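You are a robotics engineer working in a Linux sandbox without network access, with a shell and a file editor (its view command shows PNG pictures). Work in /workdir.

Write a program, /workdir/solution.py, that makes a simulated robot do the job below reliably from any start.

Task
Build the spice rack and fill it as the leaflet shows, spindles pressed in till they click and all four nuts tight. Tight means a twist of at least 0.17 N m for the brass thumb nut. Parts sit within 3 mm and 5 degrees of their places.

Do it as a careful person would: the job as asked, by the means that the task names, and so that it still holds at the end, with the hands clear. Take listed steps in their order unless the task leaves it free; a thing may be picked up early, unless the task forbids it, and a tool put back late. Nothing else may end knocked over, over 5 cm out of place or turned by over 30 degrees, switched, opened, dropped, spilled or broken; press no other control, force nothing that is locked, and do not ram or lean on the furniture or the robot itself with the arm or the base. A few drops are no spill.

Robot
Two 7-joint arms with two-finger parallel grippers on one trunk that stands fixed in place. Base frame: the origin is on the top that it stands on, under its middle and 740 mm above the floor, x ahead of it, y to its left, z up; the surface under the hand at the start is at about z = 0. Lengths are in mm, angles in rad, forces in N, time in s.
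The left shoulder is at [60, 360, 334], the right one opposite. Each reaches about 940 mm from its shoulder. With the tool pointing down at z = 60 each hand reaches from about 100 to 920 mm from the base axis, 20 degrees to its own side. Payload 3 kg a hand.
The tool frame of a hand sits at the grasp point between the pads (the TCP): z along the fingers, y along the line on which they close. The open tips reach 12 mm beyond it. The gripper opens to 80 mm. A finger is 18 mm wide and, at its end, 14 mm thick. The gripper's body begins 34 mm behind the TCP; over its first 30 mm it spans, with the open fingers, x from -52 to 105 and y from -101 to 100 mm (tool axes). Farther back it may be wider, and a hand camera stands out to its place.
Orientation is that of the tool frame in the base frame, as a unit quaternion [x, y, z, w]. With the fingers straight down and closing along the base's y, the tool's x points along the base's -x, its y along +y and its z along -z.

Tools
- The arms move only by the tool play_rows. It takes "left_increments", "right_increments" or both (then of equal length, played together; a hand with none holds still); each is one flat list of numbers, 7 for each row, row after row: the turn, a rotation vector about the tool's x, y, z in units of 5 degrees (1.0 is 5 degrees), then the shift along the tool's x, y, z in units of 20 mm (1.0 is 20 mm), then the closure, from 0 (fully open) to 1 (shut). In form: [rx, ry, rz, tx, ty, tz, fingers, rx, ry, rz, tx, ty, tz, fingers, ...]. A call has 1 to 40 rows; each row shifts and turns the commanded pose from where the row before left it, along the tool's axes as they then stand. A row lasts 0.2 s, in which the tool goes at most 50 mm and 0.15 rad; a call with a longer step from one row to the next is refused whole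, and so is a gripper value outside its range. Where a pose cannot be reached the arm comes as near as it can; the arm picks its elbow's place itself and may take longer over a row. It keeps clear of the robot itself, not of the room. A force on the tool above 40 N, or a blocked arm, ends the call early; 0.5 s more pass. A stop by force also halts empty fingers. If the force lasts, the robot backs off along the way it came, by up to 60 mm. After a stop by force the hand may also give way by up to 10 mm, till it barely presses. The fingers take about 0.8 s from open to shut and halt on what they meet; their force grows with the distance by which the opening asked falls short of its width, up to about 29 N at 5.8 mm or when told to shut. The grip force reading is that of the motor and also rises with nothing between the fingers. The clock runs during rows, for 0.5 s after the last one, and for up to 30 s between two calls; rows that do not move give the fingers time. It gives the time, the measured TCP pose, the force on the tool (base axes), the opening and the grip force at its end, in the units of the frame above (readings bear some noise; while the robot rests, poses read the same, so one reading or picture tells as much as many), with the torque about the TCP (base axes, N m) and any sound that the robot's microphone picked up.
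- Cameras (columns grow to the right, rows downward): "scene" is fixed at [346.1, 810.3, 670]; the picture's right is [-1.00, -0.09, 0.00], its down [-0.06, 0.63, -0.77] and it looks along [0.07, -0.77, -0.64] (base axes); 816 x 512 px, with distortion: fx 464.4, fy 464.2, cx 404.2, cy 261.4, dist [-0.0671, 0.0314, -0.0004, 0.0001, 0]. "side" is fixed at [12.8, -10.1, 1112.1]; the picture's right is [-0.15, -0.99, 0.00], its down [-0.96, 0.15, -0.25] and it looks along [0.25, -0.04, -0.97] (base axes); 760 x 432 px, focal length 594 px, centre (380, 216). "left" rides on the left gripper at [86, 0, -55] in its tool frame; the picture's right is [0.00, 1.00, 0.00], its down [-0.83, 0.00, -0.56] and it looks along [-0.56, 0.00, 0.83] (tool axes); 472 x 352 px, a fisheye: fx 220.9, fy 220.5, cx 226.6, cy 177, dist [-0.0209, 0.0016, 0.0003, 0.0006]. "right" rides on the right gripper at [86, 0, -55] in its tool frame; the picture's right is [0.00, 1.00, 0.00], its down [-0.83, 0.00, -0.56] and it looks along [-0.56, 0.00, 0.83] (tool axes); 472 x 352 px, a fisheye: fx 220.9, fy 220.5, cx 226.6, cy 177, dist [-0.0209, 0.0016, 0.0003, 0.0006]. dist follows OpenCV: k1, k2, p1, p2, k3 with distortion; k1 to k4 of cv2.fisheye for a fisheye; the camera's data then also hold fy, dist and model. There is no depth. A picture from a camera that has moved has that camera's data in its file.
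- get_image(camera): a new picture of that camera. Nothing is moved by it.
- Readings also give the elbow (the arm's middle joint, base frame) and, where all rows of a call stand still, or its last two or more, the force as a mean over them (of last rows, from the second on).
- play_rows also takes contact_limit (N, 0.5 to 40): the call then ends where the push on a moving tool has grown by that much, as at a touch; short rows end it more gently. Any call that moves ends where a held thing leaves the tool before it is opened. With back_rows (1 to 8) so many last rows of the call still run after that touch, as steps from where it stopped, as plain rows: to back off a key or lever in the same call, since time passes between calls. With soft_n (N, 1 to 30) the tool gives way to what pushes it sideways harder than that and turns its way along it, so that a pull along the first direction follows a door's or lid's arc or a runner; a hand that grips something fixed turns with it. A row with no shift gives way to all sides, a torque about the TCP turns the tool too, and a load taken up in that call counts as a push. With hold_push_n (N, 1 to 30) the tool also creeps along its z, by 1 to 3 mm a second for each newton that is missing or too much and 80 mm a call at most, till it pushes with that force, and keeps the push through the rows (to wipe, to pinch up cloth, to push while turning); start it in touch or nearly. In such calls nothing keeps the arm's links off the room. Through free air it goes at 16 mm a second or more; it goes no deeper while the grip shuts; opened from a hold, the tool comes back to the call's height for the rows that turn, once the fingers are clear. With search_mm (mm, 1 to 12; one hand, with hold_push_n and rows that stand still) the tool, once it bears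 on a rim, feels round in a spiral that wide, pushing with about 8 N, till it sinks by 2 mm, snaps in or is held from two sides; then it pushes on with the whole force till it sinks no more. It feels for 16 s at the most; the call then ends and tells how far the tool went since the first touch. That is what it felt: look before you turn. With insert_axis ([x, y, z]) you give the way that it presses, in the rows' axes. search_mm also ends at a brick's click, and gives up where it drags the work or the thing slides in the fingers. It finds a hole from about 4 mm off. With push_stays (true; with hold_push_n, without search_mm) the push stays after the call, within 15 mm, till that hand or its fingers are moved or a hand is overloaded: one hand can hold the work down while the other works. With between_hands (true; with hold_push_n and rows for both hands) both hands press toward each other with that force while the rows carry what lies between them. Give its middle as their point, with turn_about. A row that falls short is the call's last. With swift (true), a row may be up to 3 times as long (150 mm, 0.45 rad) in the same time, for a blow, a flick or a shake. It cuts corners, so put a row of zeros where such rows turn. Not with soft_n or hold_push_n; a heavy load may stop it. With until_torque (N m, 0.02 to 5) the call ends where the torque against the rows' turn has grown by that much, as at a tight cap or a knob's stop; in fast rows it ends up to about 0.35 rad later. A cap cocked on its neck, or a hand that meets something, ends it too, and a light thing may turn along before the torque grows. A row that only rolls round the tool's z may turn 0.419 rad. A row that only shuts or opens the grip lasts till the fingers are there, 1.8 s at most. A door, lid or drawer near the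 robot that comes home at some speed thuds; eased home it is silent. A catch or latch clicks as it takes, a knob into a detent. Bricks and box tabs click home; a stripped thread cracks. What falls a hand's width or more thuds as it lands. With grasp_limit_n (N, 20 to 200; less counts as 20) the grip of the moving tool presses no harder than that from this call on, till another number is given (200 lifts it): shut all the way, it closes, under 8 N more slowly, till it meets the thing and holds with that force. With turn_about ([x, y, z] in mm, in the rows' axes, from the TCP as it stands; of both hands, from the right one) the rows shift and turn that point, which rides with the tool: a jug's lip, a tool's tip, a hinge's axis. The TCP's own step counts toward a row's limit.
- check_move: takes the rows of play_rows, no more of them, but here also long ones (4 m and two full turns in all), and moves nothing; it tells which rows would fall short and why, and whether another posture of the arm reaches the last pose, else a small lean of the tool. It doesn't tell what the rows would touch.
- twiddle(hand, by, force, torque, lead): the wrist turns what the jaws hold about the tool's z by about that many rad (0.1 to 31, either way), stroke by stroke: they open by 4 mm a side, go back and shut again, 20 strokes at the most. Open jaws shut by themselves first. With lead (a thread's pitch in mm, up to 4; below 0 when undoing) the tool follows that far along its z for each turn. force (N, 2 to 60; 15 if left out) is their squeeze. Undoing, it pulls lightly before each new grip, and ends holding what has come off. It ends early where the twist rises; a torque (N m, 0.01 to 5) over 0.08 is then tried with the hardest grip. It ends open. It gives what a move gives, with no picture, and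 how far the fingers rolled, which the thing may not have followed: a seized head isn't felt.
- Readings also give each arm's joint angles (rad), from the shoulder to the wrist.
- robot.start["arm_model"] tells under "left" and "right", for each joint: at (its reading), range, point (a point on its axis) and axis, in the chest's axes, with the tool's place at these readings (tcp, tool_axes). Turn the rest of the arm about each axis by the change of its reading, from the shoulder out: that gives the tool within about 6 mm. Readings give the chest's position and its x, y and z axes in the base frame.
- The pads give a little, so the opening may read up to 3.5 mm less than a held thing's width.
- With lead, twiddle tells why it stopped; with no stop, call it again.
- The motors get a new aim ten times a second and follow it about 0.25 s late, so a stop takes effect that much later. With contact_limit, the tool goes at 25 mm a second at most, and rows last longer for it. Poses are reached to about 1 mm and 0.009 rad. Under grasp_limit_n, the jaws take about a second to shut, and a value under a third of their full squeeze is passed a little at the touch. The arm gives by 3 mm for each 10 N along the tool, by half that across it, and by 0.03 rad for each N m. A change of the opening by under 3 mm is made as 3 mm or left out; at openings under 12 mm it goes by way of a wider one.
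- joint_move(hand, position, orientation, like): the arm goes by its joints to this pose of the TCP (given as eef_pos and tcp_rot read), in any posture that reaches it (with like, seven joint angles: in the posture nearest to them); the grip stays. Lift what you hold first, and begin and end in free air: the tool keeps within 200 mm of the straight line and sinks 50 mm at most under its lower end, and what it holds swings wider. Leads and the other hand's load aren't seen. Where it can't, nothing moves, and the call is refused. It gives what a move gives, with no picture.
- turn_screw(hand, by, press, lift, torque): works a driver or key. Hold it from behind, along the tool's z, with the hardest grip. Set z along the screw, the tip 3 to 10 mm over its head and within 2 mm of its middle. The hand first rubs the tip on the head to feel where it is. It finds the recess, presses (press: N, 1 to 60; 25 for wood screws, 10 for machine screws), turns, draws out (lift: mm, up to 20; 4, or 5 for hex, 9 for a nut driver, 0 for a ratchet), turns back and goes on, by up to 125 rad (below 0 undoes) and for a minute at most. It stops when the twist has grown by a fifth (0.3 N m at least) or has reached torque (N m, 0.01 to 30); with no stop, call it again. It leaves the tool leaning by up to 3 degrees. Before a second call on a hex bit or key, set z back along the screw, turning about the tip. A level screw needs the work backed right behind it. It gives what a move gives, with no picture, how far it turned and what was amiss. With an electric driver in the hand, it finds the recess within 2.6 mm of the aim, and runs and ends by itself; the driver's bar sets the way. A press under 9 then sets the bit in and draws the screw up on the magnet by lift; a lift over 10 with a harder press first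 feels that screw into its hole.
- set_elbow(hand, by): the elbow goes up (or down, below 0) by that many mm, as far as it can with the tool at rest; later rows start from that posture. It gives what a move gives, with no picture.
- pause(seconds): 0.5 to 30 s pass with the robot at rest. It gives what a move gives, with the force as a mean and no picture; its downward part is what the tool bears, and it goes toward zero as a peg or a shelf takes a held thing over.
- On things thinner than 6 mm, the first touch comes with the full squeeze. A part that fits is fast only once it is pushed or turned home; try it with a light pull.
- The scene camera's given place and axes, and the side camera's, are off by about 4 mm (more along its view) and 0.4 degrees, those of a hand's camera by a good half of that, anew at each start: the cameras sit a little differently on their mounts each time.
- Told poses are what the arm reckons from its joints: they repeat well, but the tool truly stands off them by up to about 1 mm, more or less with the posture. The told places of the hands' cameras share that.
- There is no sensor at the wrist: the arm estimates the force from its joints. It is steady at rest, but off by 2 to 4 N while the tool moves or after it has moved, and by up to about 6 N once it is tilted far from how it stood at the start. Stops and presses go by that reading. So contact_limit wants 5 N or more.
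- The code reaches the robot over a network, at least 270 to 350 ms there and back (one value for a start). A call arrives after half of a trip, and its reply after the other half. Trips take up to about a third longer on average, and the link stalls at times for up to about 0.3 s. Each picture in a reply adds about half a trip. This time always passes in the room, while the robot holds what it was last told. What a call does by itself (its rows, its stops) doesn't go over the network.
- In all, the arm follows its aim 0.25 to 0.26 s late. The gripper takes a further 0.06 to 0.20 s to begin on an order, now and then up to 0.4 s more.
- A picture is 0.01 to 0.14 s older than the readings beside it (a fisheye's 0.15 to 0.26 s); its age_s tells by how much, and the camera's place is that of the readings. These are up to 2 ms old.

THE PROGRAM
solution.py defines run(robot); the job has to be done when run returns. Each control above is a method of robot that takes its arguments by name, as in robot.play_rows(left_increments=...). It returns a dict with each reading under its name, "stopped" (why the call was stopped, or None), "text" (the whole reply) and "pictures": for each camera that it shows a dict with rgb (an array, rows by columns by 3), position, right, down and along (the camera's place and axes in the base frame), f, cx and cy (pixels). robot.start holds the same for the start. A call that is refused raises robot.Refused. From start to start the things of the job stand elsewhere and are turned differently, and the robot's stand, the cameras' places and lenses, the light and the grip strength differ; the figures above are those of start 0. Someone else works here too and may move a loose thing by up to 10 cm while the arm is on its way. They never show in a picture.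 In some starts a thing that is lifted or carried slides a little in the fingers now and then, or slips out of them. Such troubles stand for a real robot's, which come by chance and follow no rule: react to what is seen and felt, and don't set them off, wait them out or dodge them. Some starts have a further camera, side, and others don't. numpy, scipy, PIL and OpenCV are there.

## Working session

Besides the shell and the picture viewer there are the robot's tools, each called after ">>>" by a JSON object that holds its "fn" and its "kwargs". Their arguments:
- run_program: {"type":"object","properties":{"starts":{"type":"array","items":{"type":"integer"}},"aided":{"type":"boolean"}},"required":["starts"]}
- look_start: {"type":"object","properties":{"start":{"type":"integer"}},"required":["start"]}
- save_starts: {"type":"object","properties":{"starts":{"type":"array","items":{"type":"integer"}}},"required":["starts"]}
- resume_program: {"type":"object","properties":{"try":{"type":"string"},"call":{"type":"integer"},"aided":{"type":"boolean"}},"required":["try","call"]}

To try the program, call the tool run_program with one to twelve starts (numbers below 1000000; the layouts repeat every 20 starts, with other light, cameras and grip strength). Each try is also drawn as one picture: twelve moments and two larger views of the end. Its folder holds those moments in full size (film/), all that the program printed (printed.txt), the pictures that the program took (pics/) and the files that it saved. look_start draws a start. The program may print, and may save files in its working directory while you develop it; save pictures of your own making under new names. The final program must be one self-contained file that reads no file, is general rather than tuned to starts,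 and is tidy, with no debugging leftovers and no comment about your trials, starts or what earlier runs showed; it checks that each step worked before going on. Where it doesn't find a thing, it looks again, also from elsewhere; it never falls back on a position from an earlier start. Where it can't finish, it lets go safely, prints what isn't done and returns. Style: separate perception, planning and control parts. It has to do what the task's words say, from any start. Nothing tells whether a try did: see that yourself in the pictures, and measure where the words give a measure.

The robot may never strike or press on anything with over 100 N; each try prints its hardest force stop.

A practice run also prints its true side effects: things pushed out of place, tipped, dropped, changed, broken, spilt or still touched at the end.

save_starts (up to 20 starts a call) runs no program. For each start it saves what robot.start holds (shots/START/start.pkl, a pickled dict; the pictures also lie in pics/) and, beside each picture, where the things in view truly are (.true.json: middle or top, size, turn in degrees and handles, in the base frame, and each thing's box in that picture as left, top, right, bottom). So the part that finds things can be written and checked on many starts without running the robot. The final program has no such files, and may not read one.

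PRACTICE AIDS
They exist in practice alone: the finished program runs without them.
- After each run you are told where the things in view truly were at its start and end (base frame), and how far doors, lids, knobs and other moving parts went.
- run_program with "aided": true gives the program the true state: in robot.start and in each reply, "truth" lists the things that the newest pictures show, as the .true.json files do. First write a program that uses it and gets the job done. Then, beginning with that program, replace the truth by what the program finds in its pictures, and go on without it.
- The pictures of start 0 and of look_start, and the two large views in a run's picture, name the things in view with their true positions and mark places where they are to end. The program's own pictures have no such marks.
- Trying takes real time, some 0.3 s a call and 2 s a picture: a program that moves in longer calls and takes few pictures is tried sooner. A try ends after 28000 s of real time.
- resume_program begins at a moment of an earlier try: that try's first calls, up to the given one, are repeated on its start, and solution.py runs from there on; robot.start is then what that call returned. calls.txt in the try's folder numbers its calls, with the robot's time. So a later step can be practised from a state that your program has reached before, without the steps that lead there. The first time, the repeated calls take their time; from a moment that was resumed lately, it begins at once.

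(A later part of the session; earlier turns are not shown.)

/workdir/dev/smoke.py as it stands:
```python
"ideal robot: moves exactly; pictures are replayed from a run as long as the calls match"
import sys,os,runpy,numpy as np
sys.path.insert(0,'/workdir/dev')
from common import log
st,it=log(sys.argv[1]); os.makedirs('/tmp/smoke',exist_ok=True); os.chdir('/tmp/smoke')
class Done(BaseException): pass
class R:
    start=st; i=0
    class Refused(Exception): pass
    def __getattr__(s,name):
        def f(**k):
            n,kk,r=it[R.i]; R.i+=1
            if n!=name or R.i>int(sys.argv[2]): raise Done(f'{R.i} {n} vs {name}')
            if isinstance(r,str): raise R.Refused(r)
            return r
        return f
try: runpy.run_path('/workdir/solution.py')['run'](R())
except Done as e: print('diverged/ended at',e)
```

```bash
cd /workdir; ls; wc -l src/*.py; cat dev/build.sh
```

```text
__pycache__
bak
dev
pics
runs
shots
solution.py
src
start0
   138 src/a_geometry.py
   113 src/b_parts.py
   167 src/c0_cameras.py
   147 src/c1_fit.py
   347 src/c2_search.py
   160 src/d_kinematics.py
   181 src/e_planning.py
   522 src/f_grasps.py
   155 src/g_control.py
   461 src/h_job.py
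  2391 total
#!/bin/bash
# usage: build.sh [tail files in dev/...]   (no args = final file)
cd /workdir; cat src/*.py > dev/sol.py; cp dev/sol.py solution.py
for f in "$@"; do cat dev/$f.py >> solution.py; done
python3 -m py_compile solution.py
```

```bash
cd /workdir; cat src/h_job.py
```

```text
# ======================================================================================================
# The job
# ======================================================================================================

ATTEMPTS = 7
RUN_DOWN_TORQUE, FINAL_TORQUES, THREAD_LEAD = 0.12, (0.26, 0.22, 0.2), 1.0


class Changed(Setback):
    """The table or the load is not as the plan took it to be."""
    weight = 0.4


class Lost(Setback):
    """A look over the whole table did not show a thing."""
    weight = 2.5


class Blocked(Setback):
    """The load cannot be set down where it was meant to go."""


@contextmanager
def blaming(arm, stop):
    """Makes later plans shun the stop's posture if the moves there go wrong."""
    try:
        yield
    except Changed:
        raise
    except Setback as setback:
        arm.chain.failed += [stop.postures[1]] * (3 if isinstance(setback, Refusal) else 1)
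        raise


class Job:
    """Carries out the leaflet's steps and checks each of them."""

    def __init__(self, robot):
        readings = dict(robot.start)
        self.arms = left, right = [Arm(robot, name, readings) for name in ('left', 'right')]
        left.other, right.other = right, left
        self.bench = Bench(POLE + left.chain.stand + right.chain.stand)
        self.planner, self.navigator = Planner(self.arms, self.bench), Navigator(self.bench)
        self.seats, self.filled, self.misfits, self.berth = seats_of(COLOURS), [], 0, None

    # Getting about and looking

    def go(self, arm, posture):
        if np.abs(arm.posture - posture).max() > 0.01:
            route = self.navigator.route(arm, posture)
            if route is None:
                raise Setback(f'the {arm.name} arm finds no way')
            arm.follow(route)

    def make_way(self, arm, postures):
        for rest in self.navigator.ways_aside(arm, postures, arm.hand()):
            route = self.navigator.route(arm.other, rest)
            if route is not None:
                return arm.other.follow(route)

    def view_from(self, arm, posture):
        """The view from a posture, in a list that is empty if the arm cannot get there."""
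        route = None if posture is None else self.navigator.route(arm, posture)
        if route is None:
            return []
        arm.follow(route)
        return [arm.look()]

    def look_round(self, arm, stop, point):
        """Looks at a point from the side, and then from above the stop, where the arm stays."""
        views = self.view_from(arm, self.navigator.side_view(arm, stop.postures[0], point))
        self.go(arm, stop.postures[0])
        return views + [arm.look()]

    def survey(self, wanted):
        """Looks over the table from above, and from further places as long as a wanted thing is missing."""
        views = []
        for spots in self.navigator.lookouts():
            for arm in self.arms:
                side = np.sign(arm.chain.shoulder[1])
                self.make_way(arm, [resting_postures(arm.chain)[5]])
                for x, y in spots:
                    views += self.view_from(arm, self.navigator.lookout(arm, x, side * y))
            self.bench.take_stock(views, wanted)
            if not any(thing.missing for thing in wanted):
                return views
        raise Lost('not found: ' + ', '.join(thing.kind for thing in wanted if thing.missing))

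    def get_bearings(self):
        """Finds everything, and learns from the shelf how each hand's camera truly sits."""
        bench = self.bench
        for arm in self.arms:
            arm.line(raised(arm.tool, max(LOOKOUT_HEIGHT - arm.tool[2, 3], 0)), 45)
        views = self.survey(bench.landmarks)
        close = []
        for arm in self.arms[::-1]:
            postures = self.navigator.round_of(arm, bench.shelf.frame)
            if len(postures):
                self.make_way(arm, postures)
                own = [view for posture in postures for view in self.view_from(arm, posture)]
                if len(own) > 2:
                    self.relocate(own, bench.shelf)
                    bench.calibrate(own)
                    if not arm.lens.is_calibrated:
                        raise Changed('the outline of the shelf was not made out')
                close += own
        bench.refine(bench.loose(), views)
        bench.take_stock(views, bench.things)
        if bench.missing():
            views += self.survey(bench.things)
        bench.tell_apart(close or views, views)
        self.seats = seats_of(bench.jar_order)
        return True

    def relocate(self, views, target, point=None):
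        """Brings the bench up to date from the views; nothing that they should show may be gone."""
        for thing in self.bench.follow_up(views, target, point):
            raise Changed(f'the {thing.kind} is not where it was')

    def confirm(self, arm, planned, tool, opening, thing):
        """Makes sure that a pose of the tool, as the last look has it, is still near the plan and free."""
        distance, angle = apart(planned, tool)
        gap = self.planner.space(arm, thing).hand_gaps(tool[None], hand_spheres(opening))[0]
        if distance > 15 or angle > 0.15 or gap < 0.5:
            raise Changed('the way down is not as planned')

    # Taking up and setting down

    def approach(self, transfer):
        """Lowers the open jaws round a thing, after a look at how it stands; gives the pose that they were to take."""
        arm, thing, stop, hold = transfer.arm, transfer.thing, transfer.start, transfer.hold
        self.make_way(arm, [*stop.postures, *transfer.end.postures])
        if abs(arm.opening - hold.wide) > 3:
            arm.open_to(hold.wide)
        planned = stop.frame @ transfer.approach
        views = self.look_round(arm, stop, planned[:3, 3])
        self.relocate(views, thing.root, planned[:3, 3])
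        self.bench.examine(thing, views)
        tool = min(thing.frame @ hold.turns @ transfer.approach, key=lambda variant: apart(variant, planned)[1])
        self.confirm(arm, planned, tool, hold.wide, thing)
        arm.line(raised(tool, arm.aim[2, 3] - tool[2, 3]))
        if arm.line(tool, 10, contact_limit=12) and apart(tool, arm.tool)[0] > 3:
            self.bench.not_there(thing)
            raise Setback(f'the fingers met something above the {thing.kind}')
        return tool

    def take(self, transfer):
        arm, thing = transfer.arm, transfer.thing
        tool = self.approach(transfer)
        self.grip(transfer)
        miss = inverse(arm.tool) @ tool
        note(f'  grip {arm.opening:.1f} miss {np.round(miss[:3, 3], 1)}', 3)
        self.berth = (thing.support, thing.place, thing.seat)
        arm.hold, arm.taken_from = transfer.hold, None if thing.support else thing.place
        self.bench.things.remove(thing)
        thing.place = shift(miss[0, 3], 0, miss[2, 3]) @ turn(y=rotation_vector(miss[:3, :3])[1]) @ inverse(transfer.grasp)
        thing.support, thing.seat, arm.load = None, None, thing
        arm.line(raised(arm.aim, 20), 6)
        self.rise(arm, transfer.start)

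    def grip(self, transfer):
        arm, thing = transfer.arm, transfer.thing
        arm.open_to(0)
        if abs(arm.opening - transfer.hold.width) > 3:
            note(f'  grip {arm.opening:.1f}', 3)
            self.bench.not_there(thing)
            raise Setback(f'the jaws did not close on the {thing.kind}')
        thing.fallen = False

    def check_grip(self, arm):
        """Gives up a load that has left the jaws."""
        if arm.load and arm.opening < arm.hold.width - 5:
            thing, arm.load = arm.load, None
            self.bench.let_fall(thing, arm.tool @ thing.place, *self.berth)
            raise Changed(f'the {thing.kind} slipped out of the jaws')

    def measure_load(self, arm, views):
        """Sees whether the held part has slid or swung in the jaws."""
        place = self.bench.place_in_hand(arm.load, views)
        if place is not None:
            arm.load.place = place
            for view in views:
                view.load = arm.held()

    def bring(self, arm, goal, seat=None):
        """Carries the load over its goal and looks; gives the stop there and the pose that the part is to take."""
        thing, bench, opening = arm.load, self.bench, arm.hold.loose
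        grasp = inverse(thing.place)
        stop = self.planner.stops(arm, thing, arm.hold, goal, grasp[None], opening, seat, near=arm.posture)[0]
        if not np.isfinite(stop.cost):
            raise Blocked(f'the {thing.kind} cannot be set down as it is held')
        variant = inverse(bench.shelf.frame) @ stop.frame if seat else None
        point = raised(stop.frame, seat.entry if seat else 0)[:3, 3]
        with blaming(arm, stop):
            self.make_way(arm, stop.postures)
            views = self.look_round(arm, stop, point)
        self.check_grip(arm)
        self.measure_load(arm, views)
        self.relocate(views, bench.shelf if seat else None, point)
        frame = bench.shelf.frame @ variant if seat else stop.frame
        self.confirm(arm, stop.frame @ grasp, frame @ inverse(thing.place), opening, thing)
        return stop, frame

    def lower(self, arm, frame, entry):
        """Lets the load down till it bears on something."""
        tool = frame @ inverse(arm.load.place)
        arm.line(raised(tool, arm.aim[2, 3] - tool[2, 3]))
        if not arm.line(raised(tool, entry + 10), 10, contact_limit=12):
            way = np.concatenate([np.arange(entry + 6, 7, -5), np.arange(6, -4.5, -2)])
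            arm.play([raised(tool, height) for height in way], contact_limit=8)
        self.check_grip(arm)
        note(f'  down {np.round((inverse(frame) @ arm.tool @ arm.load.place)[:3, 3], 1)}', 3)

    @staticmethod
    def height(arm, frame):
        """How far above the frame the load stands."""
        return (arm.tool @ arm.load.place)[2, 3] - frame[2, 3]

    def let_go(self, arm, place, support=None, seat=None):
        thing, arm.load = arm.load, None
        thing.place, thing.support, thing.seat = place, support, seat
        self.bench.things.append(thing)
        arm.aim = raised(arm.tool, 0.5)
        arm.open_to(arm.hold.loose)
        return thing

    def rise(self, arm, stop):
        arm.line(raised(arm.aim, max(arm.chain.forward(stop.postures[0])[0, 2, 3] - arm.aim[2, 3], 5)), 20)
        self.check_grip(arm)

    def put_by(self, arm, spot):
        """Sets the load down on the table."""
        stop, frame = self.bring(arm, spot)
        if not self.planner.has_room(arm.load, frame):
            raise Blocked('the spot on the table is taken')
        with blaming(arm, stop):
            self.lower(arm, frame, 0)
        if self.height(arm, frame) > 12:
            self.rise(arm, stop)
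            raise Blocked('the spot on the table is not free')
        thing = self.let_go(arm, spot)
        thing.place = thing.footing @ thing.bearing
        self.rise(arm, stop)

    def unload(self, arm):
        """Puts the load down on any free spot."""
        for spot in self.planner.spots_for_load(arm):
            with suppress(Blocked):
                return self.put_by(arm, spot)
        raise Setback(f'there is no place for the {arm.load.kind}')

    # Building

    def insert(self, arm, seat):
        """Puts the load into its seat and makes it fast there; a part that will not go in is put by, to be taken anew."""
        shelf = self.bench.shelf
        stop, frame = self.bring(arm, shelf.frame @ seat.place, seat)
        self.berth = (shelf, raised(seat.place, seat.resting), seat)
        with blaming(arm, stop):
            arm.sounds.clear()
            self.lower(arm, frame, seat.entry)
            went_in = self.click_home(arm, frame, seat) if seat.kind == 'spindle' else self.settle(arm, frame, seat)
        if not went_in:
            self.misfits += 1
            arm.load.fallen = True
            arm.chain.failed.append(stop.postures[1])
            self.rise(arm, stop)
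            if seat.kind not in UNSTEADY or self.misfits % 3 == 0:
                self.unload(arm)
            raise Setback(f'the {seat.kind} did not go in')
        grasp = inverse(arm.load.place)
        thing = self.let_go(arm, self.berth[1], shelf, seat)
        if seat.kind != 'nut' or can_twirl(grasp):
            self.make_fast(arm, thing, stop)
        self.rise(arm, stop)

    def feel_down(self, arm, frame, enough):
        """Feels for the way in wherever the load rests on a rim, till it is low enough or gets no lower."""
        before = np.inf
        while enough < self.height(arm, frame) < before - 1.5:
            before = self.height(arm, frame)
            arm.feel_in(10, min(4 + 2 * self.misfits, 9))
            if self.height(arm, frame) > enough:
                arm.line(raised(arm.aim, -self.height(arm, frame) - 3), 4, contact_limit=8)
            self.check_grip(arm)
            note(f'  felt {np.round((inverse(frame) @ arm.tool @ arm.load.place)[:3, 3], 1)}', 2)

    def settle(self, arm, frame, seat):
        """Tells whether the load has come down on its seat."""
        self.feel_down(arm, frame, seat.resting + 1.3)
        return -3.5 < self.height(arm, frame) - seat.resting < 2.4

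    def click_home(self, arm, frame, seat):
        """Presses a spindle whose peg has found its hole; tells whether it clicked."""
        self.feel_down(arm, frame, seat.entry - 3)
        for force in (25, 34):
            if not arm.heard_click() and self.height(arm, frame) < seat.entry - 3:
                arm.line(raised(arm.aim, -self.height(arm, frame) - 12), 2, contact_limit=force)
                note(f'  pushed {self.height(arm, frame):.1f}', 3)
        return arm.heard_click()

    def run_down(self, arm, nut):
        """Turns the nut between the jaws till it bears on the rail, with the hand following it down."""
        middle, stopped = arm.tool[:2, 3], ''
        for _ in range(4):
            left = nut.place[2, 3] - nut.seat.place[2, 3]
            stopped, angle = arm.twiddle(min(2 * np.pi * left / THREAD_LEAD + 6, 16.0), RUN_DOWN_TORQUE, lead=THREAD_LEAD)
            nut.place = raised(nut.place, -min(angle / (2 * np.pi) * THREAD_LEAD, left))
            note(f'  nut {angle:.1f} {np.round(arm.tool[:3, 3] - (*middle, nut.frame[2, 3] + NUT_HEIGHT), 1)}', 3)
            across = np.zeros(2) if stopped else np.clip(middle - arm.tool[:2, 3], -3, 3)
            arm.line(shift(*across, nut.frame[2, 3] + NUT_HEIGHT - arm.tool[2, 3]) @ arm.aim)
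            if stopped:
                break
        if 'twist' not in stopped or nut.place[2, 3] > nut.seat.place[2, 3] + 2:
            raise Setback('the nut did not run down')

    @staticmethod
    def tighten(arm):
        """Tightens the nut between the jaws with as high a torque as the pads will carry."""
        for torque in FINAL_TORQUES:
            stopped, _ = arm.twiddle(0.45, torque, force=60.0)
            if 'twist' in stopped:
                return
            if stopped:
                break
            arm.open_to(36)
            arm.quarter_roll()
        raise Setback('the nut did not come tight')

    def make_fast(self, arm, thing, stop):
        """Finishes a step whose part is in its seat, between the jaws."""
        if thing.kind == 'nut':
            with blaming(arm, stop):
                self.run_down(arm, thing)
                self.tighten(arm)
        thing.place, thing.fitted = thing.seat.place, True
        self.filled.append(thing.seat)

    def carry_out(self, transfer):
        note(f'{transfer.thing.kind} by {transfer.arm.name} cost {transfer.cost:.1f} stance {transfer.thing.stance} tilt {tilt_of(DOWN @ transfer.start.frame @ transfer.grasp):.1f}>{tilt_of(DOWN @ transfer.end.frame @ transfer.grasp):.1f} x {transfer.grasp[0, 3]:.0f}' + ('' if transfer.seat else f' to {np.round(transfer.end.frame[:2, 3])}'), 2)
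        arm, thing = transfer.arm, transfer.thing
        if thing.kind == 'nut' and thing.seat and thing.seat is transfer.seat:
            with blaming(arm, transfer.start):
                self.approach(transfer)
                self.grip(transfer)
            self.make_fast(arm, thing, transfer.start)
            return self.rise(arm, transfer.start)
        with blaming(arm, transfer.start):
            self.take(transfer)
        if transfer.seat:
            self.insert(arm, transfer.seat)
        else:
            self.put_by(arm, transfer.goal)

    # The order of the work

    def persist(self, step):
        """Repeats a step, getting clear after each setback, till it says that it is done."""
        setbacks = 0
        for _ in range(4 * ATTEMPTS):
            try:
                if step():
                    return
            except Setback as setback:
                note(f'SETBACK {setback}', 1)
                setbacks += setback.weight
                if setbacks >= ATTEMPTS:
                    raise
                self.get_clear()
        raise Setback('too many moves were needed')

    def get_clear(self):
        """Opens jaws that hold nothing, and lifts both hands above the parts."""
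        for arm in self.arms:
            with suppress(Setback):
                self.check_grip(arm)
            with suppress(Setback):
                arm.aim = arm.tool
                if not arm.load and arm.closure > 0.95:
                    arm.open_to(max(arm.opening + 14, 30))
                hand = arm.hand()
                lowest = (carry(arm.tool, hand[:, :3])[:, 2] - hand[:, 3]).min()
                if lowest < CEILING - 15:
                    arm.line(raised(arm.aim, CEILING - lowest), 15)

    def regroup(self):
        """Empties the hands and finds what has gone astray."""
        for arm in self.arms:
            if arm.load:
                self.unload(arm)
        if self.bench.missing():
            self.survey(self.bench.things)

    def move_shelf(self, site):
        self.regroup()
        transfer = self.planner.towards_site(site)
        if transfer:
            self.carry_out(transfer)
        return transfer is None or transfer.thing is self.bench.shelf

    def free_parts(self):
        self.regroup()
        transfer = self.planner.hemmed_in(self.seats)
        if transfer:
            self.carry_out(transfer)
        return transfer is None

    def fill(self, seat):
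        if seat not in self.filled:
            bearer = next((arm for arm in self.arms if arm.load and arm.load.kind == seat.kind), None)
            if bearer:
                if self.bench.missing():
                    self.survey(self.bench.things)
                try:
                    self.insert(bearer, seat)
                except Blocked:
                    self.unload(bearer)
            else:
                self.regroup()
                transfer = self.planner.next_transfer(seat)
                if transfer is None:
                    raise Setback(f'no hand gets the {seat.kind} to its place')
                self.carry_out(transfer)
        return seat in self.filled

    def work(self):
        self.persist(self.get_bearings)
        site = self.planner.better_site(self.seats)
        with suppress(Setback):
            if site is not None:
                self.persist(lambda: self.move_shelf(site))
            self.persist(self.free_parts)
        for seat in self.seats:
            self.get_clear()
            self.persist(lambda: self.fill(seat))
            self.misfits = 0
            for arm in self.arms:
                arm.chain.failed.clear()

    def withdraw(self):
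        """Puts down whatever is still held, and takes both hands away from the table."""
        for arm in 3 * self.arms:
            self.get_clear()
            with suppress(Setback):
                if arm.load:
                    self.unload(arm)
                self.go(arm, resting_postures(arm.chain)[0])


def run(robot):
    job = Job(robot)
    try:
        job.work()
    except Setback as setback:
        print(f'Stopped, because {setback}.')
    finally:
        job.withdraw()
        undone = [seat.kind for seat in job.seats if seat not in job.filled]
        print('Not done: ' + ', '.join(undone) if undone else 'The rack is built and filled.')
```

```bash
cd /workdir; cp -r src bak/src_ctx6; dev/build.sh devlog inject; cd dev; (time python3 smoke.py 025_start13 70) 2>&1 | tail -15; cat inject.py; cat devlog.py
```

```text
diverged/ended at 72 joint_move vs joint_move

real	0m18.585s
user	0m18.190s
sys	0m0.552s


_take = Job.take; _rng = None
ATTEMPTS = 7
CHANCE = {'back board': .6, 'spindle': .25, 'end board': .3, 'nut': .2, 'grooved rail': .15, 'bored rail': .15, **{j: .35 for j in JARS}}
def take(self, transfer):
    global _rng
    _rng = _rng or np.random.default_rng(int(self.arms[0].robot.start['pictures']['left']['rgb'].astype(int).sum()))
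    thing, arm = transfer.thing, transfer.arm
    first = thing.stance == UPRIGHT and not getattr(thing, 'tested', False) and transfer.seat is not None
    _take(self, transfer)
    if first:
        thing.tested = True
    if not first or _rng.uniform() > CHANCE.get(thing.kind, 0): return
    here, goal = arm.tool @ thing.place, transfer.end.frame
    for share in _rng.uniform(0.1, 0.7, 8):
        spot = pose(here[:3, 3] + share * (goal[:3, 3] - here[:3, 3]), here[:3, :3]); spot[2, 3] = 0
        if not self.planner.has_room(thing, spot) or self.bench.shelf.solids()[0].distance(spot[:3, 3]) < 70: continue
        stop = self.planner.stops(arm, thing, arm.hold, spot, inverse(thing.place)[None], arm.hold.loose, near=arm.posture)[0]
        if stop.cost < 2:
            self.make_way(arm, stop.postures); self.go(arm, stop.postures[0]); break
    with suppress(Setback):
        sign = _rng.choice([-1, 1])
        tilt = turn(x=sign * _rng.uniform(.15, .4)) if thing.kind in BOARDS else turn(y=sign * _rng.uniform(0, .15 if 'rail' in thing.kind else .45))
        arm.line(raised(arm.aim, _rng.uniform(0, 20)) @ tilt)
    note(f'INJECT {thing.kind} at {np.round(arm.tool[:3, 3])}', 2)
    arm.open_to(80); arm.play([arm.aim] * 3); arm.open_to(0)
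    self.check_grip(arm)
Job.take = take
_persist = Job.persist
def work(self):
    self.persist(self.get_bearings)
    site = self.planner.better_site(self.seats)
    with suppress(Setback):
        if site is not None: self.persist(lambda: self.move_shelf(site))
        self.persist(self.free_parts)
    broken = False
    for i, seat in enumerate(self.seats):
        if broken and i < 12: continue
        self.get_clear()
        try: self.persist(lambda: self.fill(seat))
        except Setback as e:
            note(f'GAVE UP {seat.kind}: {e}', 0)
            for arm in self.arms:
                self.get_clear()
                if arm.load: arm.open_to(70); arm.load = None
            for t in self.bench.missing(): self.bench.things.remove(t)
            for t in self.bench.loose():
                if t.stance != UPRIGHT: t.fitted = True
            if 3 < i < 8: broken = True
        self.misfits = 0
        for arm in self.arms: arm.chain.failed.clear()
Job.work = work


class _Log:
    def __init__(s, robot):
        import time, pickle, glob
        s._r = robot; s.start = robot.start; s.Refused = robot.Refused; s.items = []; s.t0 = time.time(); s.n = 0; s.old = []; s.lines = []
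        replay = globals().get('REPLAY')
        if replay:
            s.start, items = pickle.load(open(glob.glob(f'/workdir/runs/{replay[0]}/log.pkl')[0], 'rb')); s.old = items[:replay[1]]
        s.quiet = bool(s.old); s.out = open('notes.txt', 'w'); s.keep = open('log.stream', 'wb'); pickle.dump(s.start, s.keep)
    def __getattr__(s, name):
        import pickle
        def f(**k):
            s.n += 1
            try: r = getattr(s._r, name)(**k)
            except s._r.Refused as e:
                pickle.dump((name, k, str(e)), s.keep); note(f'REFUSED {name} {str(e)[:150]}', 3); raise
            pickle.dump((name, k, r if name == 'get_image' else {a: b for a, b in r.items() if a != 'pictures'}), s.keep); s.keep.flush()
            s.time = r.get('time') or s.time
            if name == 'get_image': s.truth = r.get('truth') or []
            extra = [l for l in r['text'].split('\n') if l and not l.startswith(('time', 'left_', 'right_', 'chest', 'left joints', 'right joints', 'taken', 'truth', 'stops so far'))]
            if r.get('stopped') and r['stopped'] not in ' '.join(extra): extra.append('stopped: ' + r['stopped'])
            extra = [e for e in extra if 'by as much as was asked' not in e]
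            if extra: note(f'    {name}: ' + ' | '.join(extra).replace('the twist at the wrist rose to the torque asked for','torque').replace('the commanded pose now lies on the row\'s line, as far along as the tool got','')[:400], 3)
            return r
        return f


_run = run
def run(robot):
    import time, pickle
    global note
    log = _Log(robot); log.time = 0
    def note(text, level=1):
        log.out.write(f'[{log.n} {log.time or 0:.0f}s] {text}\n'); log.out.flush()
        if level <= LEVEL: print(f'[{log.n}] {text}'[:110])
    states = open('states.stream', 'wb'); follow = Bench.follow_up; stock = Bench.take_stock
    def keep(self, tag, views, target=None):
        pickle.dump((log.n, tag, len(views), self.things.index(target) if target else None, [(t.kind, t.place, t.support and t.support.kind, t.missing, t.fitted, t.fallen) for t in self.things],
                     [(v.lens.error, [(s.frame, s.half, s.is_round, s.colour) for s in v.load]) for v in views]), states); states.flush()
    def follow_up(self, views, target, point=None): keep(self, 'follow', views, target); r = follow(self, views, target, point); target and check(target, target.frame, np.eye(4)); return r
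    def take_stock(self, views, w): stock(self, views, w); keep(self, 'stock', views)
    Bench.follow_up, Bench.take_stock = follow_up, take_stock
    NAMES = {'rack shelf board': 'shelf', 'gallery spindle': 'spindle', 'brass thumb nut': 'nut', 'paprika jar': 'red jar', 'turmeric jar': 'yellow jar', 'oregano jar': 'green jar', 'pepper jar': 'black jar'}
    def check(*a):
        try: check1(*a)
        except Exception as e: note(f'check failed {e!r}', 3)
    def check1(thing, frame, axes):
        kind = thing.kind
        if kind == 'holder': kind, frame = 'back board', frame @ shift(z=16)
        T = [t for t in log.truth if NAMES.get(t['name'], t['name']) == kind]
        if T:
            mid = (frame @ shift(z=T[0]['size'][2] / 2))[:3, 3]; t = min(T, key=lambda t: np.linalg.norm(mid - t['centre']))
            d = (t['yaw'] + 90 * (kind == 'end board') - np.degrees(yaw_of(frame)) + 90) % 180 - 90
            if np.linalg.norm(mid - t['centre']) < 60: note(f'  TRUE {"held " if axes[2, 2] < 0.9 else ""}{kind} {np.round((t["centre"] - mid) @ axes[:3, :3], 1)} tilt {t["tilt"]}' + ('' if SHAPES[kind][0].is_round else f' yaw {d:.1f}'), 3)
    measure = Job.measure_load
    def measure_load(self, arm, views):
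        check(arm.load, arm.tool @ arm.load.place, on_table(0, 0, np.arctan2(-arm.tool[0, 1], arm.tool[1, 1])) @ DOWN)
        pickle.dump((log.n, 'load', len(views), arm.load.kind, arm.load.place), states)
        return measure(self, arm, views)
    Job.measure_load = measure_load
    try: _run(log)
    except Exception:
        import traceback; print(traceback.format_exc()[-700:]); note(traceback.format_exc(), 3)
    print('calls %d sim %.0f real %.0f cpu %.0f' % (log.n, log.time or 0, time.time() - log.t0, time.process_time()))
```

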